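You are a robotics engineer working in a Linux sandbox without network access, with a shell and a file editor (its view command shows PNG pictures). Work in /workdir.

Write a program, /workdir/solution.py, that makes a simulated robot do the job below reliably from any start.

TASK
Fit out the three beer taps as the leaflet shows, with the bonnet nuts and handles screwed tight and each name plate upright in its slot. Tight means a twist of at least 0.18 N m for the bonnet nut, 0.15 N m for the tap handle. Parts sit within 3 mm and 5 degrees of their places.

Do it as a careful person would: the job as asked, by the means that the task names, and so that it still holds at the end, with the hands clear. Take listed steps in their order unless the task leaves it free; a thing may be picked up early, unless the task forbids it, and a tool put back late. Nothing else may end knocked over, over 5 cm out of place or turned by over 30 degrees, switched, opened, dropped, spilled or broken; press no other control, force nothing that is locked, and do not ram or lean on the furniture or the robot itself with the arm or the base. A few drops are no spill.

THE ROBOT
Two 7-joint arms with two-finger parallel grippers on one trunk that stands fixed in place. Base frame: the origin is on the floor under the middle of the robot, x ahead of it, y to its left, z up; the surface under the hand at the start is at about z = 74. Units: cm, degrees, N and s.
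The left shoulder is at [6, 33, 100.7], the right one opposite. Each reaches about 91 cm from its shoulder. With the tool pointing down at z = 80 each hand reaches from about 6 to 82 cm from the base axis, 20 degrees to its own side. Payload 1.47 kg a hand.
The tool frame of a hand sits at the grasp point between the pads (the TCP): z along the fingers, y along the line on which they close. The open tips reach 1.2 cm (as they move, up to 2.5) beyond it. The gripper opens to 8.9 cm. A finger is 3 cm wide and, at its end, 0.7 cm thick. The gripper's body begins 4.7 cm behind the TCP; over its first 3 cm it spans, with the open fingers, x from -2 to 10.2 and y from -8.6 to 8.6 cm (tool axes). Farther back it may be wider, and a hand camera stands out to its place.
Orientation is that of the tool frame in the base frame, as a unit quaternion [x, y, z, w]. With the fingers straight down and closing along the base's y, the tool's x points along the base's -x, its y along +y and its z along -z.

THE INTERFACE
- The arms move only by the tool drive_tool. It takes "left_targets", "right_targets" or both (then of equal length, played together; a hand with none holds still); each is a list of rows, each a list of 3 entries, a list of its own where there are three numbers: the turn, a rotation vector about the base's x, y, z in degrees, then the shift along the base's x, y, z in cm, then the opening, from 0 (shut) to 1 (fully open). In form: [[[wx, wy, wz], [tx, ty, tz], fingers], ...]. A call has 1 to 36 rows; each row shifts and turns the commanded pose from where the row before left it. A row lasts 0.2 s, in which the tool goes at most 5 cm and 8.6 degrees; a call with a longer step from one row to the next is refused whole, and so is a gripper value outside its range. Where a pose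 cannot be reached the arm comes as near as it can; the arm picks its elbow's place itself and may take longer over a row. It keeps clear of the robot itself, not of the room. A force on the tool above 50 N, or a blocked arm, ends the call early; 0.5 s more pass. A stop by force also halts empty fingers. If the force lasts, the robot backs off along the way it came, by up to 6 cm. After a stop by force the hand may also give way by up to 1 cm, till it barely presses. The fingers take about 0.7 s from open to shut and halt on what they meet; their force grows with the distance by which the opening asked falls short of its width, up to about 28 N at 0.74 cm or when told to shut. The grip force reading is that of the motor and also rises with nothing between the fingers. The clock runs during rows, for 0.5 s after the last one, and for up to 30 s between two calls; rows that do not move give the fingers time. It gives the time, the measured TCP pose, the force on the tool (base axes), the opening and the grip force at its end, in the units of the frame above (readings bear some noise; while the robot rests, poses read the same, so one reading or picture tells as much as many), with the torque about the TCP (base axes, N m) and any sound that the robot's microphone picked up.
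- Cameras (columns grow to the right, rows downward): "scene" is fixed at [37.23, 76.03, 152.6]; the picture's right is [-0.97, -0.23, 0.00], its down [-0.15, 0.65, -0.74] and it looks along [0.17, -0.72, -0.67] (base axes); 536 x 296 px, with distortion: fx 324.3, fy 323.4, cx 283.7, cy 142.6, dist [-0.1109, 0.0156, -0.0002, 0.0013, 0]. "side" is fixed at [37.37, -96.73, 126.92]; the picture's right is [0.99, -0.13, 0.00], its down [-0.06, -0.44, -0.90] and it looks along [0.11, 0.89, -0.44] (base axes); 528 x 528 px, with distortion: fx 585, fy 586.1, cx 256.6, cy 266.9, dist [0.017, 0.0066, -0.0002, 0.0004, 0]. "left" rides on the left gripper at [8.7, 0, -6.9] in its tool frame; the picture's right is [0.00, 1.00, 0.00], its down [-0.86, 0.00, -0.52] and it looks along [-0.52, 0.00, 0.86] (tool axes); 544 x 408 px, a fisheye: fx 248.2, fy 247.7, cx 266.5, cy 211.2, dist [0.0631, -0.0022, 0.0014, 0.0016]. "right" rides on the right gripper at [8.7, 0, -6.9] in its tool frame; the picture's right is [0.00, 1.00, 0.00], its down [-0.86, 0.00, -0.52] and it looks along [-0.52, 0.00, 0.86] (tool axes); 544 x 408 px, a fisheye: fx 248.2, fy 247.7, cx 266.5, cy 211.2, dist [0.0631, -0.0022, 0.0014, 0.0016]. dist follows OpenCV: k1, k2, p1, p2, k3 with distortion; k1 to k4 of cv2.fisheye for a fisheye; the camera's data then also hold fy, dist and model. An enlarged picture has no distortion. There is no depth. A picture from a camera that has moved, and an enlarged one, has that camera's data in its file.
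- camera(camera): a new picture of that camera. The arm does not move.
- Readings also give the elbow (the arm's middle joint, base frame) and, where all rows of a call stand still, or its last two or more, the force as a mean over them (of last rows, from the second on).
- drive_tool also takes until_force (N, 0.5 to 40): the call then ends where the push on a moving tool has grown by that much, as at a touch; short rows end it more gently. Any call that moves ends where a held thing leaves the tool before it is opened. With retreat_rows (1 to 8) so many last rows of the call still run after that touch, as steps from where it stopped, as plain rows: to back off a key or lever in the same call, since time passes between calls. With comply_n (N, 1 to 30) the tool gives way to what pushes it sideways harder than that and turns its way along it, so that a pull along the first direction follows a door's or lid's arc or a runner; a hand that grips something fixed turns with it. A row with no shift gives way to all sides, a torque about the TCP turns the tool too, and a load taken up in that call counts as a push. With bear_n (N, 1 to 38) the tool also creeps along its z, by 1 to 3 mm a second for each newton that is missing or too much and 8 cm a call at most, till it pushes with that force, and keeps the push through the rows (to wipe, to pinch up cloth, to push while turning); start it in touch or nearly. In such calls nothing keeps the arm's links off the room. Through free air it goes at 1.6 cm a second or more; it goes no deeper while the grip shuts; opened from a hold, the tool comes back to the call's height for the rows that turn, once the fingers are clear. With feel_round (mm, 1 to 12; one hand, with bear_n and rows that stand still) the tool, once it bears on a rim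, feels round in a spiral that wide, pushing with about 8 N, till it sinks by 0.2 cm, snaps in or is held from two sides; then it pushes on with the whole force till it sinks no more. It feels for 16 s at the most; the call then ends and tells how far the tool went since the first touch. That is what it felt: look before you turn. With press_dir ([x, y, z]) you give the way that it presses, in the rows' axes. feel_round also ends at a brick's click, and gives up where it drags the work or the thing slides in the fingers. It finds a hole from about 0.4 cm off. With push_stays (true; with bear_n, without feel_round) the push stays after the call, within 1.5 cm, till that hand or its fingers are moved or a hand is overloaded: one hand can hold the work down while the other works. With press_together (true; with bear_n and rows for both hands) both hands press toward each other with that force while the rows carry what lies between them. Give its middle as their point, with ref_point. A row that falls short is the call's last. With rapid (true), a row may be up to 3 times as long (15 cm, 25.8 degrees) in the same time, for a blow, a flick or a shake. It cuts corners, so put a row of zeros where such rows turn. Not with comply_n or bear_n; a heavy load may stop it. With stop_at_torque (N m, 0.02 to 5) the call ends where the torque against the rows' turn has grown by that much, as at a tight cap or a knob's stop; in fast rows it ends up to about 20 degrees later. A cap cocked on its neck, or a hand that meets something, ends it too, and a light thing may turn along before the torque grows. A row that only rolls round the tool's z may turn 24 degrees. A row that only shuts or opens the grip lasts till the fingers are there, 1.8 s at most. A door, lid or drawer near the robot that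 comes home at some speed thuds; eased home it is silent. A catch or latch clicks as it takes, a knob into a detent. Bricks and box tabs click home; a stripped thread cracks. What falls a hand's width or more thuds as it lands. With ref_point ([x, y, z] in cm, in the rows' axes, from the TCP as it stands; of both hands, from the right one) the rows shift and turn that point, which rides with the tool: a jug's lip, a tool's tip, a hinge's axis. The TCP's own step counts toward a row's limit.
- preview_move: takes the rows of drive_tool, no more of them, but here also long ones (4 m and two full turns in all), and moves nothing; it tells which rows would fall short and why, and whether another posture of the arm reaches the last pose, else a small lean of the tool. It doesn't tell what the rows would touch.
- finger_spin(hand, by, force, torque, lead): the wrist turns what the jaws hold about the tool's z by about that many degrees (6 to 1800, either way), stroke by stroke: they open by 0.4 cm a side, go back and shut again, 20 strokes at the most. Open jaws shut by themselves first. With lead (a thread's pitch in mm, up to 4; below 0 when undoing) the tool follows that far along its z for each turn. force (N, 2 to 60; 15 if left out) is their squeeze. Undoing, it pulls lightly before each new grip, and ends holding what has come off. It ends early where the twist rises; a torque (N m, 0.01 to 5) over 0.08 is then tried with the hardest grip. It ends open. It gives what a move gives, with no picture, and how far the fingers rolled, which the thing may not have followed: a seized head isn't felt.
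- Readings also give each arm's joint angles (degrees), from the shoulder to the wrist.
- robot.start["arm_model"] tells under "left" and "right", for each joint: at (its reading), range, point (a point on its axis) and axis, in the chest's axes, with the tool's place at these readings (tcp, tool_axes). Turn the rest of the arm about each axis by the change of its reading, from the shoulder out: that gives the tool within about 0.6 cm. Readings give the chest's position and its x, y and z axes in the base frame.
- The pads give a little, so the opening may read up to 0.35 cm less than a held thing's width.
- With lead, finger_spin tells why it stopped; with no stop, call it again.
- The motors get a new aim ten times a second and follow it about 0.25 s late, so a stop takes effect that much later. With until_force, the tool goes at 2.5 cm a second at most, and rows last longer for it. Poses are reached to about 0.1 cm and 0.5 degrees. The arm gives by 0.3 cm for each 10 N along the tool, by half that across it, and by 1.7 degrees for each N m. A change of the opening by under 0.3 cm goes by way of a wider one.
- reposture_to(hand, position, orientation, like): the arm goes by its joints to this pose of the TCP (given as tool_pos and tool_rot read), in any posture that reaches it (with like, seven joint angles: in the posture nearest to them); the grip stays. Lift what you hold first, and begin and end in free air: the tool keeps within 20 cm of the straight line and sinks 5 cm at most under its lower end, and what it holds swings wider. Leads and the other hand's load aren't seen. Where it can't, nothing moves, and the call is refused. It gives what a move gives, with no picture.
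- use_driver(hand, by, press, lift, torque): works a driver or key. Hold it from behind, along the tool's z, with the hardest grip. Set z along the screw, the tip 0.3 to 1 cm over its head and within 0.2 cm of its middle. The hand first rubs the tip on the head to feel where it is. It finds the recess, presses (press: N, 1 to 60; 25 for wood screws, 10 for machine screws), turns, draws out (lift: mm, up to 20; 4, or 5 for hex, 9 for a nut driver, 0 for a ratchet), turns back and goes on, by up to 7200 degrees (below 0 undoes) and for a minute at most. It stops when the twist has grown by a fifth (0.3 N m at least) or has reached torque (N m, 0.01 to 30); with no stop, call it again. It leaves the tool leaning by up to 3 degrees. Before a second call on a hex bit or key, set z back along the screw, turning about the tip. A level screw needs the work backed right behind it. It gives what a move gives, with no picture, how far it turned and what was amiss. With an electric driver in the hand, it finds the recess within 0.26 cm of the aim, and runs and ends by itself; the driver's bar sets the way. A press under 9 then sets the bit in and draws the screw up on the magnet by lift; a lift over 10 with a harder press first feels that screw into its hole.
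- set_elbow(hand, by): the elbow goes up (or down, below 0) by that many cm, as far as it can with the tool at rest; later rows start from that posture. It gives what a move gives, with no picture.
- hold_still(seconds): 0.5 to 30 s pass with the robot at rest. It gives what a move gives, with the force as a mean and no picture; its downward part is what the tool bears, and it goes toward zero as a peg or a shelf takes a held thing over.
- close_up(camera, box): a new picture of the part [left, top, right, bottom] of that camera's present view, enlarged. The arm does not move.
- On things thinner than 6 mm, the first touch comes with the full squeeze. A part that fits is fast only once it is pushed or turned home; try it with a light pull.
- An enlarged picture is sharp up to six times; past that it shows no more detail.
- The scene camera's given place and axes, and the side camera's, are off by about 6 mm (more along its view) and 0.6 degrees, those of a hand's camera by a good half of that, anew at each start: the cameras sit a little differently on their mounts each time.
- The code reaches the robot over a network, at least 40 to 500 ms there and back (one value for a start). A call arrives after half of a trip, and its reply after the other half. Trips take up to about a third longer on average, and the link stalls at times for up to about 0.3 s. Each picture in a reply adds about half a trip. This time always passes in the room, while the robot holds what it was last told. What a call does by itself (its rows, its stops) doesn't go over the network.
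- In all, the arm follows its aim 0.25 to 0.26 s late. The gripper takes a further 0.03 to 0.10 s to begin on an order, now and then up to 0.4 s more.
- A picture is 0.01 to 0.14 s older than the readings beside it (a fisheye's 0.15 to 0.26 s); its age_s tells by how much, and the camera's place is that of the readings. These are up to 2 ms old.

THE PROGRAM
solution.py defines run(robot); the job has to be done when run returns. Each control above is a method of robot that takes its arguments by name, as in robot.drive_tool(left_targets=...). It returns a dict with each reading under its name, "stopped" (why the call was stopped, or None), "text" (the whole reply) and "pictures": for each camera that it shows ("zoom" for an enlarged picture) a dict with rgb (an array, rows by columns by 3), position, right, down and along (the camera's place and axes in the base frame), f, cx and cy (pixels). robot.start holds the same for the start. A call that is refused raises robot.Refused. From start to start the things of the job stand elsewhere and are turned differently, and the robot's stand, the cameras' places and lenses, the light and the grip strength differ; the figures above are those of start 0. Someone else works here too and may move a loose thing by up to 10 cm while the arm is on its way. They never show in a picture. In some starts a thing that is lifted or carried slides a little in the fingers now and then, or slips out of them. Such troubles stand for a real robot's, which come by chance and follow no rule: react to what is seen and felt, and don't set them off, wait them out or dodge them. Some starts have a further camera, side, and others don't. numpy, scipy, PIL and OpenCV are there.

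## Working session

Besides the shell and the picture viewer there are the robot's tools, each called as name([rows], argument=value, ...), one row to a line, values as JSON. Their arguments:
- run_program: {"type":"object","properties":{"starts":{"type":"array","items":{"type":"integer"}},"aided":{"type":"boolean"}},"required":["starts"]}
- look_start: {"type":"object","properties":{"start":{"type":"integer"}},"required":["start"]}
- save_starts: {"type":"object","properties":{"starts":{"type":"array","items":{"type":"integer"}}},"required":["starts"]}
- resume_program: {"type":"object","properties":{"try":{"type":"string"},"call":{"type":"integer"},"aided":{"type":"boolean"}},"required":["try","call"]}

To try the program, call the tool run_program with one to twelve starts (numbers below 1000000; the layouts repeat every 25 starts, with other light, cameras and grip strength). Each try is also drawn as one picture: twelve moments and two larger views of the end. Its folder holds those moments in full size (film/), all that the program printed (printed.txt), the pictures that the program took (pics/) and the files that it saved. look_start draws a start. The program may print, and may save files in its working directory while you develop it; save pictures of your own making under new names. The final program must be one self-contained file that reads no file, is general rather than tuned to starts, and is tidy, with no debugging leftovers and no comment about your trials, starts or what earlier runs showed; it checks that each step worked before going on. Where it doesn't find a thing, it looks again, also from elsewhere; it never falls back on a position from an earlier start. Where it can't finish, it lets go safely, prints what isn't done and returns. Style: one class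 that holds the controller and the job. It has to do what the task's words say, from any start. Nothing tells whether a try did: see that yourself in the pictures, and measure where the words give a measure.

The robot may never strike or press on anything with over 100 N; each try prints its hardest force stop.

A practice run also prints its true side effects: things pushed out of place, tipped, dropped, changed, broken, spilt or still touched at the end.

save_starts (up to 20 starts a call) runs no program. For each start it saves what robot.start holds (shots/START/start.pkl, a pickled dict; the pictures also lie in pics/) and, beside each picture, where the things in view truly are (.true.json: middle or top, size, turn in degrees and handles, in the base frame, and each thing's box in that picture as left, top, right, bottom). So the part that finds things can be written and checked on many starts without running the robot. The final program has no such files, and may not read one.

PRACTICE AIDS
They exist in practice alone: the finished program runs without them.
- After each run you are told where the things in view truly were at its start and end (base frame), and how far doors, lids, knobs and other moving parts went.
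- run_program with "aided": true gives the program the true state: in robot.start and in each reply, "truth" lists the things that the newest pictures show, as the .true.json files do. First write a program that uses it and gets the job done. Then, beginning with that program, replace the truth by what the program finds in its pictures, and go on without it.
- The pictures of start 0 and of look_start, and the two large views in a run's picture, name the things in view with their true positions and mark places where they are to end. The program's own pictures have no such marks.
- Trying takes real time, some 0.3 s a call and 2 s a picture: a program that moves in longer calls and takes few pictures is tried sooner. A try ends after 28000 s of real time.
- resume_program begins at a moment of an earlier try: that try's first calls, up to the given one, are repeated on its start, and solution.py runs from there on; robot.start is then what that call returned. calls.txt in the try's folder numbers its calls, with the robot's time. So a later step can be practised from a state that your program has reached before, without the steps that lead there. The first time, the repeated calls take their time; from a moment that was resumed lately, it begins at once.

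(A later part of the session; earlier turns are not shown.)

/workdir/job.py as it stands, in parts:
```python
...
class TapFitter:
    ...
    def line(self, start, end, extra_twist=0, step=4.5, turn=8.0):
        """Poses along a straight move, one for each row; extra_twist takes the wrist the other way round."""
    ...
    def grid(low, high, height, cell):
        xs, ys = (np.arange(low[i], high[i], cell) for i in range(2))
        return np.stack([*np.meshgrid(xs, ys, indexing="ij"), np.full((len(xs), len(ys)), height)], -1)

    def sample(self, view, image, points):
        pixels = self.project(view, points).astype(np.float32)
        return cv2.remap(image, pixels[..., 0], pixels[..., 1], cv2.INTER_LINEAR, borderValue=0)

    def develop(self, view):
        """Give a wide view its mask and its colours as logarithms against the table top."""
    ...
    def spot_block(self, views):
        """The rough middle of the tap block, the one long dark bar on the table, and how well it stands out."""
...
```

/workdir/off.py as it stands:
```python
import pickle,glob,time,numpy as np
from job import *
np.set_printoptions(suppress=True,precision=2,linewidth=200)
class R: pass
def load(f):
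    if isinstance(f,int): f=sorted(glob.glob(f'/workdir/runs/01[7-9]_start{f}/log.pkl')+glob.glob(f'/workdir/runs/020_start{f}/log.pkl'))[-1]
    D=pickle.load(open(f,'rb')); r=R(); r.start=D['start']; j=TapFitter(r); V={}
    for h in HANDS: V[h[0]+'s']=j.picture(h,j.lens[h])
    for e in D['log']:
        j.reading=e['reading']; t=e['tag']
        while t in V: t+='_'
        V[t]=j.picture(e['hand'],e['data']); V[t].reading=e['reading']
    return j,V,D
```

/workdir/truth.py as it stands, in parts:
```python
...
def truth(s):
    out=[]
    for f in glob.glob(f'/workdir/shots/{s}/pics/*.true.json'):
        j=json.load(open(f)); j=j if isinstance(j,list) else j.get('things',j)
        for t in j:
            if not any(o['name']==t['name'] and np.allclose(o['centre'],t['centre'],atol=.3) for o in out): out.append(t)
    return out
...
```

```bash
cd /workdir && cut -c1-260 runs/018_start8/calls.txt | head -50; python3 - <<'E'
import pickle,numpy as np
np.set_printoptions(suppress=True,precision=2,linewidth=200)
D=pickle.load(open('runs/018_start8/log.pkl','rb'))
for e in D['log']:
    r=e['reading']; h=e['hand']
    print(e['tag'],r['clock'],r[h+'_tool_pos'],r[h+'_force'],r['stopped'])
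print(D['log'][9]['reading']['text'])
E
```

```text
1 8.0 s drive_tool
2 10.7 s drive_tool
3 10.8 s camera
4 12.4 s drive_tool
5 12.5 s camera
6 18.1 s drive_tool
7 18.1 s camera
8 18.3 s close_up
9 21.0 s drive_tool
10 21.1 s camera
11 23.8 s drive_tool
12 23.9 s close_up
13 27.8 s drive_tool
14 27.9 s close_up
15 31.6 s drive_tool
16 31.7 s close_up
17 39.7 s drive_tool
18 40.9 s drive_tool
19 41.0 s camera
20 46.6 s drive_tool
21 46.7 s camera
22 49.2 s drive_tool
23 49.3 s camera
24 52.0 s drive_tool
25 52.1 s close_up
26 56.0 s drive_tool
27 56.1 s close_up
28 64.0 s drive_tool
29 65.0 s drive_tool
30 65.1 s close_up
31 68.0 s drive_tool
32 68.2 s camera
33 70.8 s drive_tool
34 71.9 s hold_still
35 73.0 s hold_still
36 74.1 s hold_still
37 75.2 s hold_still
38 76.3 s hold_still
39 81.3 s reposture_to
r0 10.7 [44.18, -39.94, 104.03] [-0.2, -0.5, 0.4] None
l1 12.4 [45.18, 10.06, 104.42] [-0.5, 1.1, 0.0] None
l3 18.1 [67.81, 13.97, 105.95] [-0.8, -0.3, -0.5] None
leaf 18.1 [67.81, 13.97, 105.95] [-0.8, -0.3, -0.5] None
l2 21.0 [66.15, 42.27, 105.72] [0.2, -0.5, -0.3] None
lc 23.8 [54.93, 16.14, 101.42] [0.3, 0.1, 0.6] None
lb 27.8 [51.75, 24.92, 100.25] [-0.2, -0.7, 0.1] None
la 31.6 [46.38, 17.12, 97.09] [0.9, 0.7, 0.1] None
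l0 40.9 [40.02, 47.43, 103.63] [0.6, 0.0, 0.3] None
r2 46.6 [68.03, -41.89, 105.71] [-0.2, -0.6, -0.5] None
r3 49.2 [70.17, -15.99, 106.49] [-1.1, 0.3, 0.8] None
rc 52.0 [54.72, 6.11, 100.7] [-0.5, 0.5, 0.3] None
rb 56.0 [51.4, -2.75, 100.18] [-0.1, 0.5, 1.1] None
ra 65.0 [46.28, 5.05, 97.11] [0.3, -0.5, -0.2] None
r1 68.0 [41.7, -16.92, 104.07] [-0.3, 0.2, 0.3] None
clock: 46.6
left_tool_pos: [40.02, 47.43, 103.63]
left_tool_rot: [-0.624, 0.76, -0.149, -0.1]
left_force: [0.7, 0.0, 0.0]
left_mean force: [-0.12, -0.09, -0.12]
left_wrist_torque: [0.02, 0.03, -0.01]
left_opening: 8.86
left_gripper_force: 0.0
left_joint angles: [113.1, 16.1, -151.7, 119.9, 24.5, 87.2, -145.5]
left_elbow: [6.96, 28.51, 129.89]
right_tool_pos: [68.03, -41.89, 105.71]
right_tool_rot: [0.987, 0.001, 0.158, 0.001]
right_force: [-0.2, -0.6, -0.5]
right_mean force: [0.17, 0.18, -0.18]
right_wrist_torque: [0.05, 0.02, -0.01]
right_opening: 8.85
right_gripper_force: 0.1
right_joint angles: [10.7, 16.3, -23.4, 88.7, 11.3, 58.7, -15.2]
right_elbow: [19.05, -32.29, 127.42]
right joints allow a turn about the tool's z of: [210.0, -160.0]
chest position: [0.01, -0.01, 100.7]
chest axes: [[1.0, 0.0, 0.0], [0.0, 1.0, 0.0], [0.0, 0.0, 1.0]]
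```

```bash
cd /workdir && cat mont.py && cat > t4.py <<'E'
import sys
from off import *
s=int(sys.argv[1]); j,V,D=load(s)
tags=sys.argv[2].split(',')
ims=[cv2.resize(V[t].rgb[...,::-1],(544,408 if V[t].rgb.shape[0]==408 else 544)) for t in tags]
n=int(sys.argv[3])
while len(ims)%n: ims.append(ims[0]*0)
cv2.imwrite('pics/m.png',np.vstack([np.hstack(ims[i:i+n]) for i in range(0,len(ims),n)]))
E
python3 t4.py 10 l0,l1,r1,r0,l2,l3,r3,r2 4
```

```text
import sys,cv2,numpy as np
# mont.py out cols size files...
out,cols,size=sys.argv[1],int(sys.argv[2]),int(sys.argv[3]); ims=[]
for f in sys.argv[4:]:
    im=cv2.imread(f)
    if im is None: continue
    k=size/max(im.shape[:2]); im=cv2.resize(im,None,fx=k,fy=k,interpolation=cv2.INTER_AREA if k<1 else cv2.INTER_CUBIC)
    cv2.putText(im,f.split('/')[-1][:-4],(3,14),0,.45,(0,255,255),1); ims.append(im)
H=max(i.shape[0] for i in ims); ims=[cv2.copyMakeBorder(i,0,H-i.shape[0],0,size-i.shape[1],0) for i in ims]
while len(ims)%cols: ims.append(np.zeros_like(ims[0]))
cv2.imwrite(out,np.vstack([np.hstack(ims[i:i+cols]) for i in range(0,len(ims),cols)]))
```

View /workdir/pics/m.png

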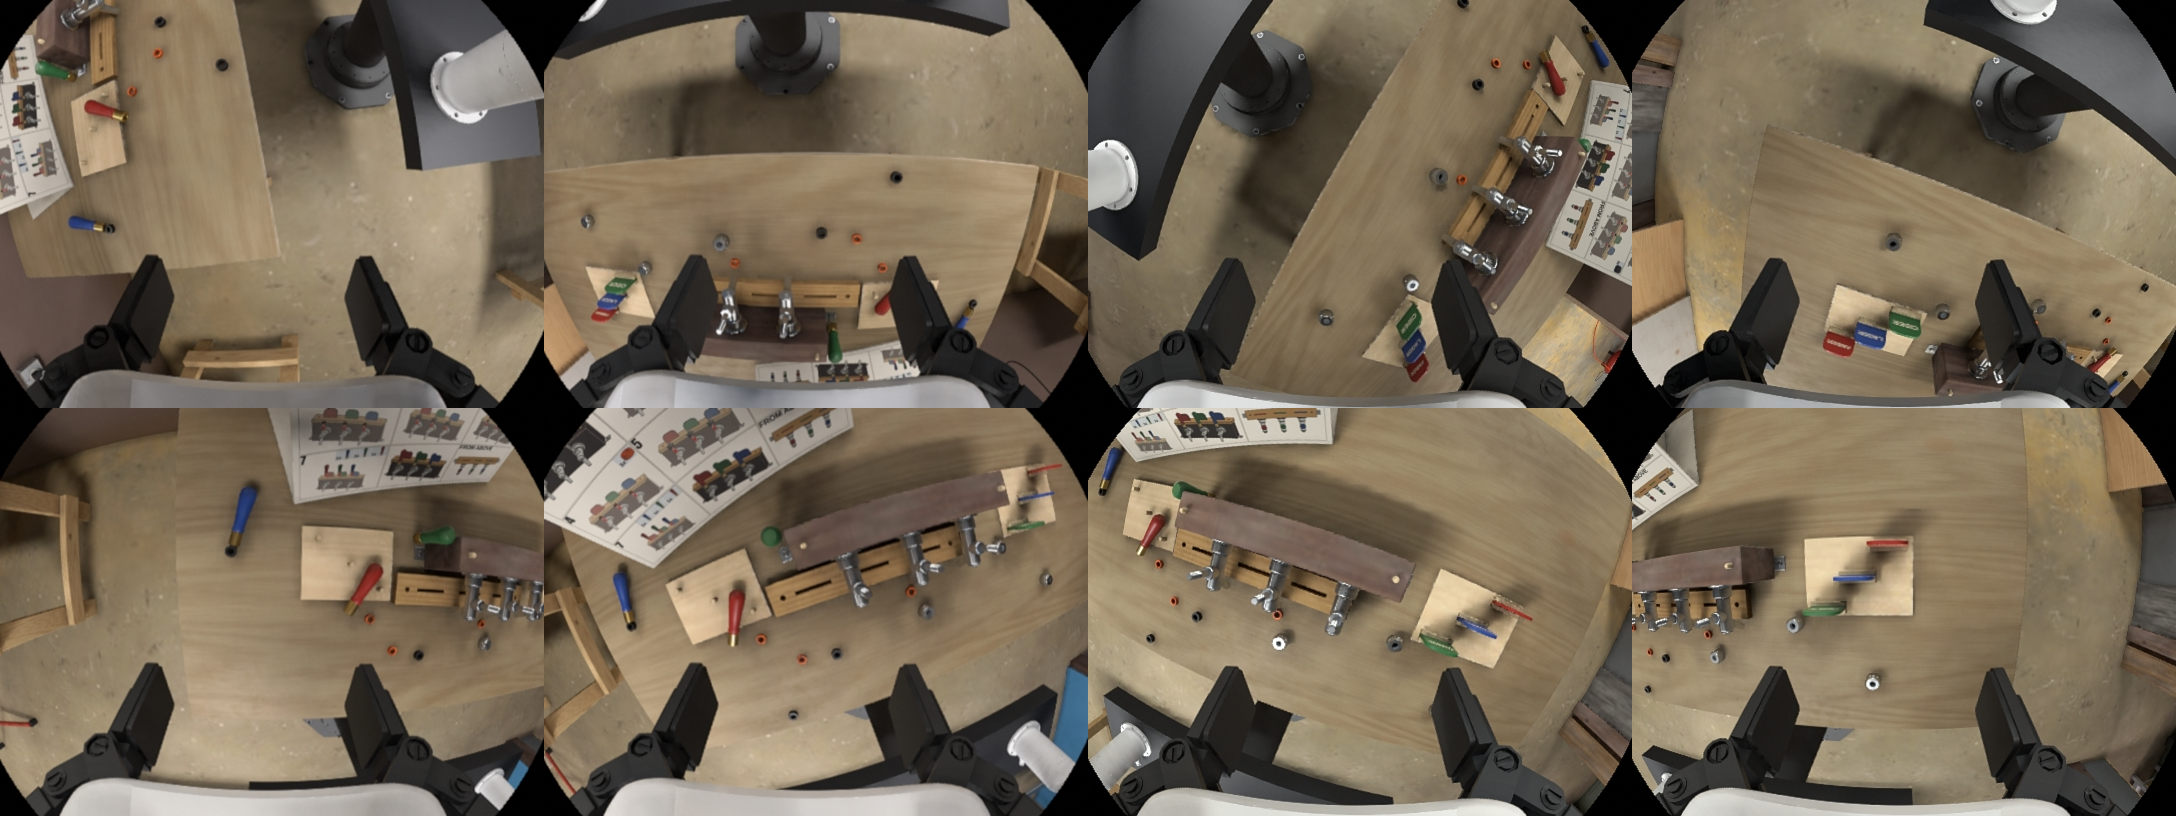

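run_program(starts=[12,13,14,15,16,17,18,19,20,22,23,24], aided=true)

```text
start 12: the program ran to its end; ended at 88 s after 39 calls; force stops 0; side effects: none; picture: runs/019_start12/film.png
truly, at the start (base frame, cm): slotted oak rail middle [41.5, 10.9, 74.8], turned -124.0 degrees; ball washer middle [43.4, 29.5, 74.4], turned 14.0 degrees; lever collar middle [47.5, 55.0, 74.5], turned 95.0 degrees; name plate middle [62.0, -31.0, 77.6], turned -90.0 degrees; ball washer middle [33.8, 37.7, 74.4], turned -60.0 degrees; lever collar middle [40.0, 45.2, 74.5], turned 30.0 degrees; name plate middle [52.0, -21.0, 77.6], turned -90.0 degrees; ball washer middle [49.0, 36.3, 74.4], turned -2.0 degrees; lever collar middle [52.7, 50.4, 74.5], turned -119.0 degrees; name plate middle [57.0, -26.0, 77.6], turned -90.0 degrees; bonnet nut middle [73.3, -8.5, 75.0], turned 114.0 degrees; tap handle middle [42.5, 36.6, 78.7], turned -63.0 degrees; bonnet nut middle [41.3, -12.9, 75.0], turned -31.0 degrees; tap handle middle [61.1, 30.4, 79.6], turned 105.0 degrees; bonnet nut middle [72.0, -19.8, 75.0], turned -125.0 degrees; tap handle middle [54.6, 35.8, 79.6], turned -142.0 degrees
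truly, at the end (base frame, cm): slotted oak rail middle [41.5, 10.9, 74.8], turned -124.0 degrees; ball washer middle [43.4, 29.5, 74.4], turned 14.0 degrees; lever collar middle [47.5, 55.0, 74.5], turned 95.0 degrees; name plate middle [62.0, -31.0, 77.6], turned -90.0 degrees; ball washer middle [33.8, 37.7, 74.4], turned -60.0 degrees; lever collar middle [40.0, 45.2, 74.5], turned 30.0 degrees; name plate middle [52.0, -21.0, 77.6], turned -90.0 degrees; ball washer middle [49.0, 36.3, 74.4], turned -2.0 degrees; lever collar middle [52.7, 50.4, 74.5], turned -119.0 degrees; name plate middle [57.0, -26.0, 77.6], turned -90.0 degrees; bonnet nut middle [73.3, -8.5, 75.0], turned 114.0 degrees; tap handle middle [42.5, 36.6, 78.7], turned -63.0 degrees; bonnet nut middle [41.3, -12.9, 75.0], turned -31.0 degrees; tap handle middle [61.1, 30.4, 79.6], turned 105.0 degrees; bonnet nut middle [72.0, -19.8, 75.0], turned -125.0 degrees; tap handle middle [54.6, 35.8, 79.6], turned -142.0 degrees
20:07:13 20:09:13 87.7

start 13: the program ran to its end; ended at 80 s after 38 calls; force stops 0; side effects: none; picture: runs/019_start13/film.png
truly, at the start (base frame, cm): slotted oak rail middle [33.9, 15.8, 74.8], turned -87.0 degrees; ball washer middle [25.9, 44.5, 74.4], turned 111.0 degrees; lever collar middle [28.0, 55.0, 74.5], turned -69.0 degrees; name plate middle [57.0, -26.0, 77.6], turned -90.0 degrees; ball washer middle [59.5, 50.4, 74.4], turned 17.0 degrees; lever collar middle [40.9, 24.3, 74.5], turned -180.0 degrees; name plate middle [47.0, -16.0, 77.6], turned -90.0 degrees; ball washer middle [45.5, 25.6, 74.4], turned 141.0 degrees; lever collar middle [40.9, 46.0, 74.5], turned -33.0 degrees; name plate middle [52.0, -21.0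, 77.6], turned -90.0 degrees; bonnet nut middle [64.4, -29.1, 75.0], turned -126.0 degrees; tap handle middle [38.1, 36.8, 78.7], turned -35.0 degrees; bonnet nut middle [64.4, 13.2, 75.0], turned 48.0 degrees; tap handle middle [34.1, 47.5, 78.7], turned 113.0 degrees; bonnet nut middle [42.9, -24.9, 75.0], turned -10.0 degrees; tap handle middle [55.0, 55.3, 78.7], turned 56.0 degrees
truly, at the end (base frame, cm): slotted oak rail middle [33.9, 15.8, 74.8], turned -87.0 degrees; ball washer middle [25.9, 44.5, 74.4], turned 111.0 degrees; lever collar middle [28.0, 55.0, 74.5], turned -69.0 degrees; name plate middle [57.0, -26.0, 77.6], turned -90.0 degrees; ball washer middle [59.5, 50.4, 74.4], turned 17.0 degrees; lever collar middle [40.9, 24.3, 74.5], turned -180.0 degrees; name plate middle [47.0, -16.0, 77.6], turned -90.0 degrees; ball washer middle [45.5, 25.6, 74.4], turned 141.0 degrees; lever collar middle [40.9, 46.0, 74.5], turned -33.0 degrees; name plate middle [52.0, -21.0, 77.6], turned -90.0 degrees; bonnet nut middle [64.4, -29.1, 75.0], turned -126.0 degrees; tap handle middle [38.1, 36.8, 78.7], turned -35.0 degrees; bonnet nut middle [64.4, 13.2, 75.0], turned 48.0 degrees; tap handle middle [34.1, 47.5, 78.7], turned 113.0 degrees; bonnet nut middle [42.9, -24.9, 75.0], turned -10.0 degrees; tap handle middle [55.0, 55.3, 78.7], turned 56.0 degrees
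20:08:11 20:10:15 80.1

start 14: the program ran to its end; ended at 77 s after 36 calls; force stops 0; side effects: none; picture: runs/019_start14/film.png
truly, at the start (base frame, cm): slotted oak rail middle [44.5, 15.6, 74.8], turned -88.0 degrees; ball washer middle [55.2, 60.3, 74.4], turned 141.0 degrees; lever collar middle [60.9, 30.6, 74.5], turned 179.0 degrees; name plate middle [72.0, -21.0, 77.6], turned -90.0 degrees; ball washer middle [59.7, 18.0, 74.4], turned 76.0 degrees; lever collar middle [55.0, 23.5, 74.5], turned -152.0 degrees; name plate middle [62.0, -11.0, 77.6], turned -90.0 degrees; ball washer middle [59.7, 41.5, 74.4], turned -137.0 degrees; lever collar middle [52.0, 30.1, 74.5], turned 96.0 degrees; name plate middle [67.0, -16.0, 77.6], turned -90.0 degrees; bonnet nut middle [80.0, -3.5, 75.0], turned -107.0 degrees; tap handle middle [55.4, 48.2, 78.7], turned -48.0 degrees; bonnet nut middle [55.5, 14.0, 75.0], turned -177.0 degrees; tap handle middle [63.0, 34.6, 78.7], turned 8.0 degrees; bonnet nut middle [52.6, -2.6, 75.0], turned 52.0 degrees; tap handle middle [43.9, 50.9, 78.7], turned -178.0 degrees
truly, at the end (base frame, cm): slotted oak rail middle [44.5, 15.6, 74.8], turned -88.0 degrees; ball washer middle [55.2, 60.3, 74.4], turned 141.0 degrees; lever collar middle [60.9, 30.6, 74.5], turned 179.0 degrees; name plate middle [72.0, -21.0, 77.6], turned -90.0 degrees; ball washer middle [59.7, 18.0, 74.4], turned 76.0 degrees; lever collar middle [55.0, 23.5, 74.5], turned -152.0 degrees; name plate middle [62.0, -11.0, 77.6], turned -90.0 degrees; ball washer middle [59.7, 41.5, 74.4], turned -137.0 degrees; lever collar middle [52.0, 30.1, 74.5], turned 96.0 degrees; name plate middle [67.0, -16.0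, 77.6], turned -90.0 degrees; bonnet nut middle [80.0, -3.5, 75.0], turned -107.0 degrees; tap handle middle [55.4, 48.2, 78.7], turned -48.0 degrees; bonnet nut middle [55.5, 14.0, 75.0], turned -177.0 degrees; tap handle middle [63.0, 34.6, 78.7], turned 8.0 degrees; bonnet nut middle [52.6, -2.6, 75.0], turned 52.0 degrees; tap handle middle [43.9, 50.9, 78.7], turned -178.0 degrees
la False []
rc False []
20:08:09 20:10:05 76.8

start 15: the program ran to its end; ended at 88 s after 39 calls; force stops 0; side effects: none; picture: runs/019_start15/film.png
truly, at the start (base frame, cm): slotted oak rail middle [39.6, 13.7, 74.8], turned -93.0 degrees; ball washer middle [68.1, 52.9, 74.4], turned -146.0 degrees; lever collar middle [45.4, 44.5, 74.5], turned -63.0 degrees; name plate middle [67.0, -31.0, 77.6], turned -90.0 degrees; ball washer middle [37.2, 41.9, 74.4], turned -20.0 degrees; lever collar middle [54.3, 24.5, 74.5], turned -43.0 degrees; name plate middle [57.0, -21.0, 77.6], turned -90.0 degrees; ball washer middle [51.6, 50.3, 74.4], turned 37.0 degrees; lever collar middle [48.4, 14.2, 74.5], turned -64.0 degrees; name plate middle [62.0, -26.0, 77.6], turned -90.0 degrees; bonnet nut middle [49.5, -6.9, 75.0], turned 112.0 degrees; tap handle middle [47.1, 37.4, 78.7], turned 113.0 degrees; bonnet nut middle [83.7, -3.5, 75.0], turned 175.0 degrees; tap handle middle [75.3, -1.6, 78.7], turned -83.0 degrees; bonnet nut middle [80.8, -13.1, 75.0], turned 141.0 degrees; tap handle middle [72.9, 29.9, 75.2], turned 79.0 degrees
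truly, at the end (base frame, cm): slotted oak rail middle [39.6, 13.7, 74.8], turned -93.0 degrees; ball washer middle [68.1, 52.9, 74.4], turned -146.0 degrees; lever collar middle [45.4, 44.5, 74.5], turned -63.0 degrees; name plate middle [67.0, -31.0, 77.6], turned -90.0 degrees; ball washer middle [37.2, 41.9, 74.4], turned -20.0 degrees; lever collar middle [54.3, 24.5, 74.5], turned -43.0 degrees; name plate middle [57.0, -21.0, 77.6], turned -90.0 degrees; ball washer middle [51.6, 50.3, 74.4], turned 37.0 degrees; lever collar middle [48.4, 14.2, 74.5], turned -64.0 degrees; name plate middle [62.0, -26.0, 77.6], turned -90.0 degrees; bonnet nut middle [49.5, -6.9, 75.0], turned 112.0 degrees; tap handle middle [47.1, 37.4, 78.7], turned 113.0 degrees; bonnet nut middle [83.7, -3.5, 75.0], turned 175.0 degrees; tap handle middle [75.3, -1.6, 78.7], turned -83.0 degrees; bonnet nut middle [80.8, -13.1, 75.0], turned 141.0 degrees; tap handle middle [72.9, 29.9, 75.2], turned 79.0 degrees
20:09:08 20:10:47 87.9

start 16: the program ran to its end; ended at 81 s after 39 calls; force stops 0; side effects: none; picture: runs/019_start16/film.png
truly, at the start (base frame, cm): slotted oak rail middle [37.0, -11.1, 74.8], turned 90.0 degrees; ball washer middle [37.0, 26.1, 74.4], turned -135.0 degrees; lever collar middle [64.2, -2.0, 74.5], turned 148.0 degrees; name plate middle [62.0, -36.0, 77.6], turned -90.0 degrees; ball washer middle [42.6, 9.6, 74.4], turned -179.0 degrees; lever collar middle [48.1, 42.7, 74.5], turned -26.0 degrees; name plate middle [52.0, -26.0, 77.6], turned -90.0 degrees; ball washer middle [39.8, 15.0, 74.4], turned 94.0 degrees; lever collar middle [44.4, 2.5, 74.5], turned -126.0 degrees; name plate middle [57.0, -31.0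, 77.6], turned -90.0 degrees; bonnet nut middle [44.0, -35.0, 75.0], turned 141.0 degrees; tap handle middle [41.2, 31.1, 78.7], turned 54.0 degrees; bonnet nut middle [49.9, -5.5, 75.0], turned 116.0 degrees; tap handle middle [66.6, 9.4, 78.7], turned -90.0 degrees; bonnet nut middle [69.8, -27.6, 75.0], turned -152.0 degrees; tap handle middle [32.6, 13.2, 78.7], turned -91.0 degrees
truly, at the end (base frame, cm): slotted oak rail middle [37.0, -11.1, 74.8], turned 90.0 degrees; ball washer middle [37.0, 26.1, 74.4], turned -135.0 degrees; lever collar middle [64.2, -2.0, 74.5], turned 148.0 degrees; name plate middle [62.0, -36.0, 77.6], turned -90.0 degrees; ball washer middle [42.6, 9.6, 74.4], turned -179.0 degrees; lever collar middle [48.1, 42.7, 74.5], turned -26.0 degrees; name plate middle [52.0, -26.0, 77.6], turned -90.0 degrees; ball washer middle [39.8, 15.0, 74.4], turned 94.0 degrees; lever collar middle [44.4, 2.5, 74.5], turned -126.0 degrees; name plate middle [57.0, -31.0, 77.6], turned -90.0 degrees; bonnet nut middle [44.0, -35.0, 75.0], turned 141.0 degrees; tap handle middle [41.2, 31.1, 78.7], turned 54.0 degrees; bonnet nut middle [49.9, -5.5, 75.0], turned 116.0 degrees; tap handle middle [66.6, 9.4, 78.7], turned -90.0 degrees; bonnet nut middle [69.8, -27.6, 75.0], turned -152.0 degrees; tap handle middle [32.6, 13.2, 78.7], turned -91.0 degrees
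20:09:13 20:10:45 80.7

start 17: the program ran to its end; ended at 96 s after 39 calls; force stops 0; side effects: none; picture: runs/019_start17/film.png
truly, at the start (base frame, cm): slotted oak rail middle [40.3, 11.7, 74.8], turned -87.0 degrees; ball washer middle [31.9, 5.1, 74.4], turned -171.0 degrees; name plate middle [62.0, -31.0, 77.6], turned -90.0 degrees; ball washer middle [54.4, 12.4, 74.4], turned -71.0 degrees; lever collar middle [46.7, 48.8, 74.5], turned 19.0 degrees; name plate middle [52.0, -21.0, 77.6], turned -90.0 degrees; ball washer middle [41.6, 44.8, 74.4], turned 132.0 degrees; lever collar middle [28.6, 25.9, 74.5], turned -21.0 degrees; name plate middle [57.0, -26.0, 77.6], turned -90.0 degrees; bonnet nut middle [65.5, -18.5, 75.0], turned 35.0 degrees; tap handle middle [49.7, 25.1, 78.7], turned 134.0 degrees; bonnet nut middle [49.7, 0.5, 75.0], turned 160.0 degrees; tap handle middle [47.2, 44.1, 78.7], turned 161.0 degrees; bonnet nut middle [54.2, -44.4, 75.0], turned 123.0 degrees; tap handle middle [56.1, 36.0, 79.6], turned -68.0 degrees
truly, at the end (base frame, cm): slotted oak rail middle [40.3, 11.7, 74.8], turned -87.0 degrees; ball washer middle [31.9, 5.1, 74.4], turned -171.0 degrees; lever collar middle [64.8, 22.7, 74.5], turned -11.0 degrees; name plate middle [62.0, -31.0, 77.6], turned -90.0 degrees; ball washer middle [54.4, 12.4, 74.4], turned -71.0 degrees; lever collar middle [46.7, 48.8, 74.5], turned 19.0 degrees; name plate middle [52.0, -21.0, 77.6], turned -90.0 degrees; ball washer middle [41.6, 44.8, 74.4], turned 132.0 degrees; lever collar middle [28.6, 25.9, 74.5], turned -21.0 degrees; name plate middle [57.0, -26.0, 77.6], turned -90.0 degrees; bonnet nut middle [65.5, -18.5, 75.0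], turned 35.0 degrees; tap handle middle [49.7, 25.1, 78.7], turned 134.0 degrees; bonnet nut middle [49.7, 0.5, 75.0], turned 160.0 degrees; tap handle middle [47.2, 44.1, 78.7], turned 161.0 degrees; bonnet nut middle [54.2, -44.4, 75.0], turned 123.0 degrees; tap handle middle [56.1, 36.0, 79.6], turned -68.0 degrees
20:07:11 20:09:24 95.4

start 18: the program ran to its end; ended at 78 s after 38 calls; force stops 0; side effects: none; picture: runs/019_start18/film.png
truly, at the start (base frame, cm): slotted oak rail middle [63.3, -4.3, 74.8], turned -93.0 degrees; ball washer middle [75.1, 22.1, 74.4], turned 102.0 degrees; lever collar middle [40.8, 32.1, 74.5], turned 81.0 degrees; name plate middle [72.0, -46.0, 77.6], turned -90.0 degrees; ball washer middle [56.7, 7.4, 74.4], turned 154.0 degrees; lever collar middle [43.7, -1.0, 74.5], turned 153.0 degrees; name plate middle [62.0, -36.0, 77.6], turned -90.0 degrees; ball washer middle [53.4, 1.7, 74.4], turned -72.0 degrees; lever collar middle [75.0, 7.3, 74.5], turned -53.0 degrees; name plate middle [67.0, -41.0, 77.6], turned -90.0 degrees; bonnet nut middle [54.8, -31.2, 75.0], turned 16.0 degrees; tap handle middle [69.0, 19.8, 79.6], turned 176.0 degrees; bonnet nut middle [80.3, -33.8, 75.0], turned 15.0 degrees; tap handle middle [44.9, 24.1, 78.7], turned -138.0 degrees; bonnet nut middle [53.3, -14.1, 75.0], turned 15.0 degrees; tap handle middle [56.7, 29.8, 78.7], turned -88.0 degrees
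truly, at the end (base frame, cm): slotted oak rail middle [63.3, -4.3, 74.8], turned -93.0 degrees; ball washer middle [75.1, 22.1, 74.4], turned 102.0 degrees; lever collar middle [40.8, 32.1, 74.5], turned 81.0 degrees; name plate middle [72.0, -46.0, 77.6], turned -90.0 degrees; ball washer middle [56.7, 7.4, 74.4], turned 154.0 degrees; lever collar middle [43.7, -1.0, 74.5], turned 153.0 degrees; name plate middle [62.0, -36.0, 77.6], turned -90.0 degrees; ball washer middle [53.4, 1.7, 74.4], turned -72.0 degrees; lever collar middle [75.0, 7.3, 74.5], turned -53.0 degrees; name plate middle [67.0, -41.0, 77.6], turned -90.0 degrees; bonnet nut middle [54.8, -31.2, 75.0], turned 16.0 degrees; tap handle middle [69.0, 19.8, 79.6], turned 176.0 degrees; bonnet nut middle [80.3, -33.8, 75.0], turned 15.0 degrees; tap handle middle [44.9, 24.1, 78.7], turned -138.0 degrees; bonnet nut middle [53.3, -14.1, 75.0], turned 15.0 degrees; tap handle middle [56.7, 29.8, 78.7], turned -88.0 degrees
20:09:10 20:10:40 77.8

start 19: the program ran to its end; ended at 79 s after 37 calls; force stops 0; side effects: none; picture: runs/019_start19/film.png
truly, at the start (base frame, cm): slotted oak rail middle [40.6, 21.1, 74.8], turned -89.0 degrees; ball washer middle [39.5, 52.0, 74.4], turned -55.0 degrees; name plate middle [67.0, -21.0, 77.6], turned -90.0 degrees; ball washer middle [57.2, 18.6, 74.4], turned -8.0 degrees; lever collar middle [47.5, 43.6, 74.5], turned 136.0 degrees; name plate middle [57.0, -11.0, 77.6], turned -90.0 degrees; ball washer middle [38.2, 46.1, 74.4], turned -163.0 degrees; lever collar middle [52.5, 23.8, 74.5], turned -161.0 degrees; name plate middle [62.0, -16.0, 77.6], turned -90.0 degrees; bonnet nut middle [77.7, 17.1, 75.0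], turned 98.0 degrees; tap handle middle [63.6, 61.6, 78.7], turned 154.0 degrees; bonnet nut middle [47.8, -2.5, 75.0], turned 40.0 degrees; tap handle middle [55.1, 48.0, 78.7], turned 25.0 degrees; bonnet nut middle [84.3, -6.6, 75.0], turned 180.0 degrees; tap handle middle [50.3, 53.8, 78.7], turned 172.0 degrees
truly, at the end (base frame, cm): slotted oak rail middle [40.6, 21.1, 74.8], turned -89.0 degrees; ball washer middle [39.5, 52.0, 74.4], turned -55.0 degrees; name plate middle [67.0, -21.0, 77.6], turned -90.0 degrees; ball washer middle [57.2, 18.6, 74.4], turned -8.0 degrees; lever collar middle [47.5, 43.6, 74.5], turned 136.0 degrees; name plate middle [57.0, -11.0, 77.6], turned -90.0 degrees; ball washer middle [38.2, 46.1, 74.4], turned -163.0 degrees; lever collar middle [52.5, 23.8, 74.5], turned -161.0 degrees; name plate middle [62.0, -16.0, 77.6], turned -90.0 degrees; bonnet nut middle [77.7, 17.1, 75.0], turned 98.0 degrees; tap handle middle [63.6, 61.6, 78.7], turned 154.0 degrees; bonnet nut middle [47.8, -2.5, 75.0], turned 40.0 degrees; tap handle middle [55.1, 48.0, 78.7], turned 25.0 degrees; bonnet nut middle [84.3, -6.6, 75.0], turned 180.0 degrees; tap handle middle [50.3, 53.8, 78.7], turned 172.0 degrees
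la False []
20:08:10 20:10:06 79.2

start 20: the program ran to its end; ended at 92 s after 39 calls; force stops 0; side effects: none; picture: runs/019_start20/film.png
truly, at the start (base frame, cm): slotted oak rail middle [36.4, -0.8, 74.8], turned 80.0 degrees; lever collar middle [46.3, 31.5, 74.5], turned -9.0 degrees; name plate middle [62.0, -26.0, 77.6], turned -90.0 degrees; ball washer middle [39.8, 21.3, 74.4], turned -7.0 degrees; lever collar middle [41.1, 25.0, 74.5], turned 50.0 degrees; name plate middle [52.0, -16.0, 77.6], turned -90.0 degrees; ball washer middle [45.4, 41.6, 74.4], turned -147.0 degrees; lever collar middle [40.1, 41.8, 74.5], turned -121.0 degrees; name plate middle [57.0, -21.0, 77.6], turned -90.0 degrees; bonnet nut middle [47.9, -16.6, 75.0], turned -44.0 degrees; tap handle middle [57.0, 40.0, 79.6], turned 62.0 degrees; bonnet nut middle [52.5, 6.6, 75.0], turned 96.0 degrees; tap handle middle [45.6, 53.0, 78.7], turned -123.0 degrees; bonnet nut middle [49.4, -5.8, 75.0], turned 124.0 degrees; tap handle middle [33.0, 29.4, 78.7], turned -140.0 degrees
truly, at the end (base frame, cm): slotted oak rail middle [36.4, -0.8, 74.8], turned 80.0 degrees; ball washer middle [68.6, 7.8, 74.4], turned 24.0 degrees; lever collar middle [46.3, 31.5, 74.5], turned -9.0 degrees; name plate middle [62.0, -26.0, 77.6], turned -90.0 degrees; ball washer middle [39.8, 21.3, 74.4], turned -7.0 degrees; lever collar middle [41.1, 25.0, 74.5], turned 50.0 degrees; name plate middle [52.0, -16.0, 77.6], turned -90.0 degrees; ball washer middle [45.4, 41.6, 74.4], turned -147.0 degrees; lever collar middle [40.1, 41.8, 74.5], turned -121.0 degrees; name plate middle [57.0, -21.0, 77.6], turned -90.0 degrees; bonnet nut middle [47.9,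 -16.6, 75.0], turned -44.0 degrees; tap handle middle [57.0, 40.0, 79.6], turned 62.0 degrees; bonnet nut middle [52.5, 6.6, 75.0], turned 96.0 degrees; tap handle middle [45.6, 53.0, 78.7], turned -123.0 degrees; bonnet nut middle [49.4, -5.8, 75.0], turned 124.0 degrees; tap handle middle [33.0, 29.4, 78.7], turned -140.0 degrees
20:08:11 20:10:17 91.5

start 22: the program ran to its end; ended at 76 s after 38 calls; force stops 0; side effects: none; picture: runs/019_start22/film.png
truly, at the start (base frame, cm): slotted oak rail middle [40.6, 1.4, 74.8], turned -95.0 degrees; ball washer middle [48.8, 18.1, 74.4], turned -25.0 degrees; lever collar middle [33.5, 14.5, 74.5], turned -131.0 degrees; name plate middle [62.0, -31.0, 77.6], turned -90.0 degrees; ball washer middle [32.9, 32.9, 74.4], turned -111.0 degrees; lever collar middle [51.2, 12.7, 74.5], turned -102.0 degrees; name plate middle [52.0, -21.0, 77.6], turned -90.0 degrees; ball washer middle [59.6, 47.4, 74.4], turned 104.0 degrees; lever collar middle [48.4, 22.2, 74.5], turned -138.0 degrees; name plate middle [57.0, -26.0, 77.6], turned -90.0 degrees; bonnet nut middle [48.8, 0.4, 75.0], turned 59.0 degrees; tap handle middle [38.2, 31.8, 78.7], turned -148.0 degrees; bonnet nut middle [66.1, -23.5, 75.0], turned 80.0 degrees; tap handle middle [53.4, 44.6, 79.6], turned 30.0 degrees; bonnet nut middle [31.5, -3.3, 75.0], turned 125.0 degrees; tap handle middle [43.5, 29.3, 78.7], turned 159.0 degrees
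truly, at the end (base frame, cm): slotted oak rail middle [40.6, 1.4, 74.8], turned -95.0 degrees; ball washer middle [48.8, 18.1, 74.4], turned -25.0 degrees; lever collar middle [33.5, 14.5, 74.5], turned -131.0 degrees; name plate middle [62.0, -31.0, 77.6], turned -90.0 degrees; ball washer middle [32.9, 32.9, 74.4], turned -111.0 degrees; lever collar middle [51.2, 12.7, 74.5], turned -102.0 degrees; name plate middle [52.0, -21.0, 77.6], turned -90.0 degrees; ball washer middle [59.6, 47.4, 74.4], turned 104.0 degrees; lever collar middle [48.4, 22.2, 74.5], turned -138.0 degrees; name plate middle [57.0, -26.0, 77.6], turned -90.0 degrees; bonnet nut middle [48.8, 0.4, 75.0], turned 59.0 degrees; tap handle middle [38.2, 31.8, 78.7], turned -148.0 degrees; bonnet nut middle [66.1, -23.5, 75.0], turned 80.0 degrees; tap handle middle [53.4, 44.6, 79.6], turned 30.0 degrees; bonnet nut middle [31.5, -3.3, 75.0], turned 125.0 degrees; tap handle middle [43.5, 29.3, 78.7], turned 159.0 degrees
20:07:15 20:09:07 75.7

start 23: the program ran to its end; ended at 77 s after 37 calls; force stops 0; side effects: none; picture: runs/019_start23/film.png
truly, at the start (base frame, cm): slotted oak rail middle [43.1, 18.4, 74.8], turned -91.0 degrees; ball washer middle [36.6, 44.9, 74.4], turned -86.0 degrees; lever collar middle [36.1, 20.2, 74.5], turned -1.0 degrees; name plate middle [67.0, -21.0, 77.6], turned -90.0 degrees; ball washer middle [51.1, 57.7, 74.4], turned 161.0 degrees; lever collar middle [38.1, 40.9, 74.5], turned 56.0 degrees; name plate middle [57.0, -11.0, 77.6], turned -90.0 degrees; ball washer middle [35.4, 27.5, 74.4], turned -139.0 degrees; lever collar middle [38.4, 55.1, 74.5], turned -144.0 degrees; name plate middle [62.0, -16.0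, 77.6], turned -90.0 degrees; bonnet nut middle [82.8, -25.6, 75.0], turned 54.0 degrees; tap handle middle [55.9, 33.3, 78.7], turned -177.0 degrees; bonnet nut middle [35.5, 8.4, 75.0], turned -23.0 degrees; tap handle middle [77.0, 16.4, 78.7], turned 170.0 degrees; tap handle middle [57.4, 23.5, 78.7], turned 34.0 degrees
truly, at the end (base frame, cm): slotted oak rail middle [43.1, 18.4, 74.8], turned -91.0 degrees; ball washer middle [36.6, 44.9, 74.4], turned -86.0 degrees; lever collar middle [36.1, 20.2, 74.5], turned -1.0 degrees; name plate middle [67.0, -21.0, 77.6], turned -90.0 degrees; ball washer middle [51.1, 57.7, 74.4], turned 161.0 degrees; lever collar middle [38.1, 40.9, 74.5], turned 56.0 degrees; name plate middle [57.0, -11.0, 77.6], turned -90.0 degrees; ball washer middle [35.4, 27.5, 74.4], turned -139.0 degrees; lever collar middle [38.4, 55.1, 74.5], turned -144.0 degrees; name plate middle [62.0, -16.0, 77.6], turned -90.0 degrees; bonnet nut middle [82.8, -25.6, 75.0], turned 54.0 degrees; tap handle middle [55.9, 33.3, 78.7], turned -177.0 degrees; bonnet nut middle [35.5, 8.4, 75.0], turned -23.0 degrees; tap handle middle [77.0, 16.4, 78.7], turned 170.0 degrees; bonnet nut middle [69.8, 10.8, 75.0], turned 33.0 degrees; tap handle middle [57.4, 23.5, 78.7], turned 34.0 degrees
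la False []
20:09:13 20:10:43 76.8

start 24: the program ran to its end; ended at 84 s after 39 calls; force stops 0; side effects: none; picture: runs/019_start24/film.png
truly, at the start (base frame, cm): slotted oak rail middle [45.3, -4.8, 74.8], turned -81.0 degrees; ball washer middle [44.7, 36.1, 74.4], turned -5.0 degrees; lever collar middle [54.1, 24.6, 74.5], turned -73.0 degrees; name plate middle [72.0, -36.0, 77.6], turned -90.0 degrees; ball washer middle [58.5, 40.0, 74.4], turned -95.0 degrees; lever collar middle [56.4, 45.0, 74.5], turned -146.0 degrees; name plate middle [62.0, -26.0, 77.6], turned -90.0 degrees; ball washer middle [57.4, 14.6, 74.4], turned -26.0 degrees; lever collar middle [50.5, 19.1, 74.5], turned -144.0 degrees; name plate middle [67.0, -31.0, 77.6], turned -90.0 degrees; bonnet nut middle [82.1, -29.4, 75.0], turned -41.0 degrees; tap handle middle [47.7, 24.5, 78.7], turned -18.0 degrees; bonnet nut middle [59.1, -12.5, 75.0], turned 154.0 degrees; tap handle middle [57.5, -3.4, 78.7], turned 11.0 degrees; bonnet nut middle [52.5, -44.5, 75.0], turned 31.0 degrees; tap handle middle [52.3, 34.0, 78.7], turned -3.0 degrees
truly, at the end (base frame, cm): slotted oak rail middle [45.3, -4.8, 74.8], turned -81.0 degrees; ball washer middle [44.7, 36.1, 74.4], turned -5.0 degrees; lever collar middle [54.1, 24.6, 74.5], turned -73.0 degrees; name plate middle [72.0, -36.0, 77.6], turned -90.0 degrees; ball washer middle [58.5, 40.0, 74.4], turned -95.0 degrees; lever collar middle [56.4, 45.0, 74.5], turned -146.0 degrees; name plate middle [62.0, -26.0, 77.6], turned -90.0 degrees; ball washer middle [57.4, 14.6, 74.4], turned -26.0 degrees; lever collar middle [50.5, 19.1, 74.5], turned -144.0 degrees; name plate middle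 [67.0, -31.0, 77.6], turned -90.0 degrees; bonnet nut middle [82.1, -29.4, 75.0], turned -41.0 degrees; tap handle middle [47.7, 24.5, 78.7], turned -18.0 degrees; bonnet nut middle [59.1, -12.5, 75.0], turned 154.0 degrees; tap handle middle [57.5, -3.4, 78.7], turned 11.0 degrees; bonnet nut middle [52.5, -44.5, 75.0], turned 31.0 degrees; tap handle middle [52.3, 34.0, 78.7], turned -3.0 degrees
20:07:10 20:09:06 83.6
```

```bash
cd /workdir && cat > mktruth.py <<'E'
from off import *
from truth import truth
import json
out={}
for s in range(25):
    T=list(truth(s))
    try: j,V,D=load(s)
    except IndexError: D=dict(log=[],start={})
    for L in [D['start'].get('truth',[])]+[e['reading'].get('truth',[]) for e in D['log']]:
        for t in L:
            if not any(o['name']==t['name'] and np.allclose(o['centre'],t['centre'],atol=.4) for o in T): T.append(t)
    out[s]=T
    print(s,len(T),end='; ')
json.dump(out,open('truth.json','w'))
print(out[0][0],[t for t in out[1] if t['name']=='tap handle'], set(t['name'] for s in out for t in out[s]))
ims=[]
for s in range(25):
    if s==21: continue
    j,V,D=load(s); im=cv2.resize(V['l3'].rgb[:290,:,::-1],None,fx=.6,fy=.6,interpolation=cv2.INTER_AREA); cv2.putText(im,str(s),(3,14),0,.5,(0,255,255),1); ims.append(im)
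cv2.imwrite('pics/m.png',np.vstack([np.hstack(ims[i:i+6]) for i in range(0,24,6)]))
E
python3 mktruth.py
```

```text
0 16; 1 16; 2 16; 3 17; 4 16; 5 16; 6 16; 7 16; 8 16; 9 16; 10 16; 11 16; 12 16; 13 16; 14 17; 15 16; 16 16; 17 17; 18 16; 19 17; 20 17; 21 16; 22 16; 23 16; 24 16; {'name': 'slotted oak rail', 'centre': [43.5, 1.9, 74.8], 'size': [34.8, 5.4, 1.6], 'yaw': -89.0, 'tilt': 0, 'foot_top_z': [74.0, 75.6], 'box': [200, 244, 247, 339]} [{'name': 'tap handle', 'centre': [48.3, 20.1, 78.7], 'size': [2.8, 2.8, 9.5], 'yaw': -180.0, 'tilt': 0, 'foot_top_z': [74.0, 83.5], 'box': [88, 208, 103, 249]}, {'name': 'tap handle', 'centre': [38.0, 13.8, 78.7], 'size': [2.8, 2.8, 9.5], 'yaw': -30.0, 'tilt': 0, 'foot_top_z': [74.0, 83.5], 'box': [53, 229, 70, 274]}, {'name': 'tap handle', 'centre': [68.8, 7.5, 75.3], 'size': [2.8, 2.8, 9.5], 'yaw': 139.0, 'tilt': 89, 'foot_top_z': [73.2, 77.4]}] {'ball washer', 'slotted oak rail', 'name plate', 'lever collar', 'tap handle', 'bonnet nut', 'leaflet'}
```

View /workdir/pics/m.png

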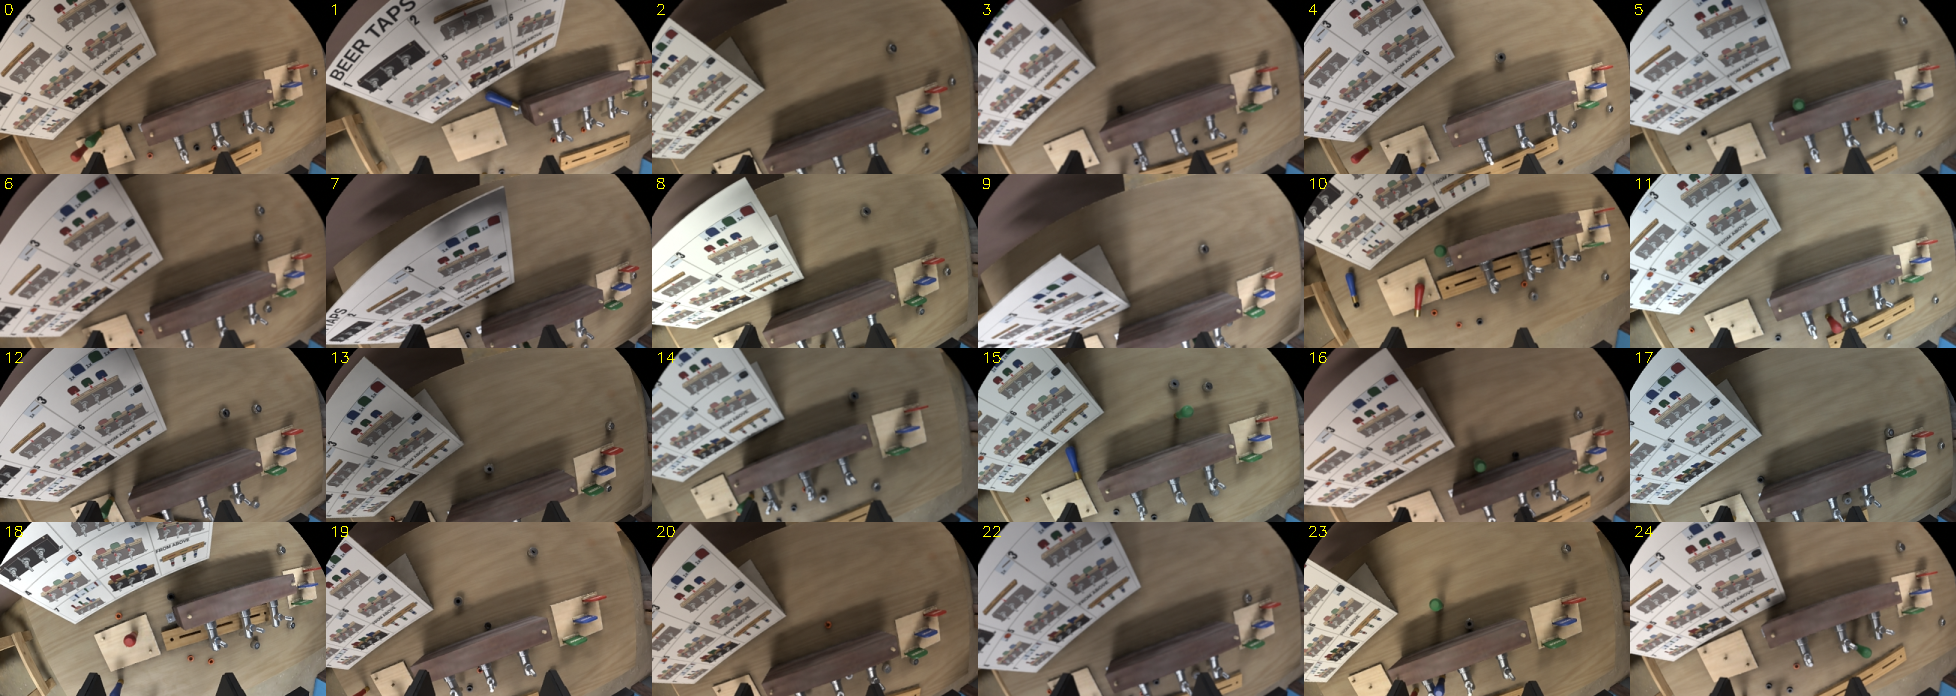

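```bash
cd /workdir && cat > t5.py <<'E'
from off import *
import json
T=json.load(open('truth.json'))
for s in range(25):
    if s==21: continue
    j,V,D=load(s); W=[j.develop(V[t]) for t in V if V[t].fisheye is not None and t!='leaf']
    g=min((t['centre'] for t in T[str(s)] if t['name']=='name plate'),key=lambda c:c[0]); b=np.array(g[:2])+[7.75,27]
    r=[j.spot_block([V[t] for t in tags]) for tags in (['ls','rs','r0','l1'],['ls','rs','l1','r1'],['ls','rs','l1','r1','l3','r3'])]
    print(s,*[f'{p-b} {sc:.2f}' for p,sc in r])
    if s in(0,10):
        ims=[]
        for z in(74.0,74.9):
            P=j.grid(b+[-36,-56],b+[30,60],z,.125); st=[]
            for v in W:
                im=j.sample(v,v.rgb,P).astype(float); im[j.sample(v,v.mask,P)==0]=np.nan; st.append(im)
            im=np.nan_to_num(np.nanmedian(st,0))[::-1,::-1,::-1].astype(np.uint8).copy()
            for x in range(-30,30,10): cv2.line(im,(0,int((30-x)*8)),(12,int((30-x)*8)),(0,255,255)); cv2.putText(im,str(x),(14,int((30-x)*8)+4),0,.4,(0,255,255))
            for y in range(-50,60,10): cv2.line(im,(int((60-y)*8),0),(int((60-y)*8),12),(0,255,255)); cv2.putText(im,str(y),(int((60-y)*8)-8,24),0,.4,(0,255,255))
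            ims.append(im)
        cv2.imwrite(f'pics/o{s}.png',np.hstack(ims))
cv2.imwrite('pics/m.png',np.vstack([cv2.imread(f'pics/o{s}.png') for s in(0,10)]))
E
python3 t5.py 2>&1 | grep -v -i warn
```

```text
  im=np.nan_to_num(np.nanmedian(st,0))[::-1,::-1,::-1].astype(np.uint8).copy()
0 [-1.25  0.  ] 0.38 [-3.75  0.  ] 0.30 [29.75 -4.  ] 0.23
1 [ 2.25 63.5 ] 0.32 [ 2.25 63.5 ] 0.32 [ 1.75 63.  ] 0.23
2 [26.25 -4.  ] 0.38 [-5.25 -2.5 ] 0.38 [34.75  3.  ] 0.35
3 [-1.25 -2.  ] 0.37 [-3.75 -1.5 ] 0.31 [-1.25 -0.5 ] 0.20
4 [24.75  6.5 ] 0.51 [-3.25 -0.5 ] 0.30 [-0.75  0.  ] 0.22
5 [-1.25 -1.  ] 0.42 [-3.25 -1.  ] 0.33 [29.75  7.5 ] 0.24
6 [-3.75  0.  ] 0.31 [-5.25 -0.5 ] 0.37 [34.75  9.5 ] 0.28
7 [-3.75 -0.5 ] 0.33 [-5.25 -1.  ] 0.35 [39.75  8.  ] 0.33
8 [-4.75  0.  ] 0.30 [-5.25 -2.  ] 0.35 [-5.75 -2.5 ] 0.23
9 [-2.75 -1.  ] 0.31 [27.75  0.5 ] 0.32 [39.75 24.  ] 0.28
10 [-1.25 -1.  ] 0.35 [-8.75 -1.5 ] 0.26 [-0.75 -0.5 ] 0.27
11 [-0.25 -0.5 ] 0.41 [-0.75 -0.5 ] 0.31 [-0.25 -0.5 ] 0.24
12 [-5.25 -0.5 ] 0.35 [-5.75 -1.  ] 0.39 [-5.75 -1.  ] 0.26
13 [-5.25  0.  ] 0.35 [-5.25 -1.  ] 0.35 [39.75 -1.5 ] 0.35
14 [-1.75 -7.5 ] 0.24 [24.75 -4.  ] 0.57 [24.75 -6.  ] 0.34
15 [25.75 -0.5 ] 0.31 [29.75 13.5 ] 0.32 [29.75  1.5 ] 0.25
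16 [28.75 -4.  ] 0.40 [27.75  1.5 ] 0.33 [34.75  5.  ] 0.29
17 [-0.75 -0.5 ] 0.32 [-3.25 -0.5 ] 0.31 [34.75  1.5 ] 0.29
18 [-4.25  1.  ] 0.26 [-6.25  1.5 ] 0.29 [-34.25   8.  ] 0.23
19 [-1.75  0.  ] 0.34 [-2.25 -1.5 ] 0.32 [-1.25 -0.5 ] 0.25
20 [-3.75 -2.  ] 0.33 [-4.25 -2.  ] 0.34 [34.75 -2.5 ] 0.35
22 [-3.75 -1.  ] 0.33 [-4.75 -1.5 ] 0.35 [-3.75 -1.  ] 0.21
23 [-0.25 -0.5 ] 0.34 [-0.25 -0.5 ] 0.33 [ 0.25 -0.5 ] 0.29
24 [24.75  4.5 ] 0.49 [24.75  6.  ] 0.57 [24.75 -2.  ] 0.38
```

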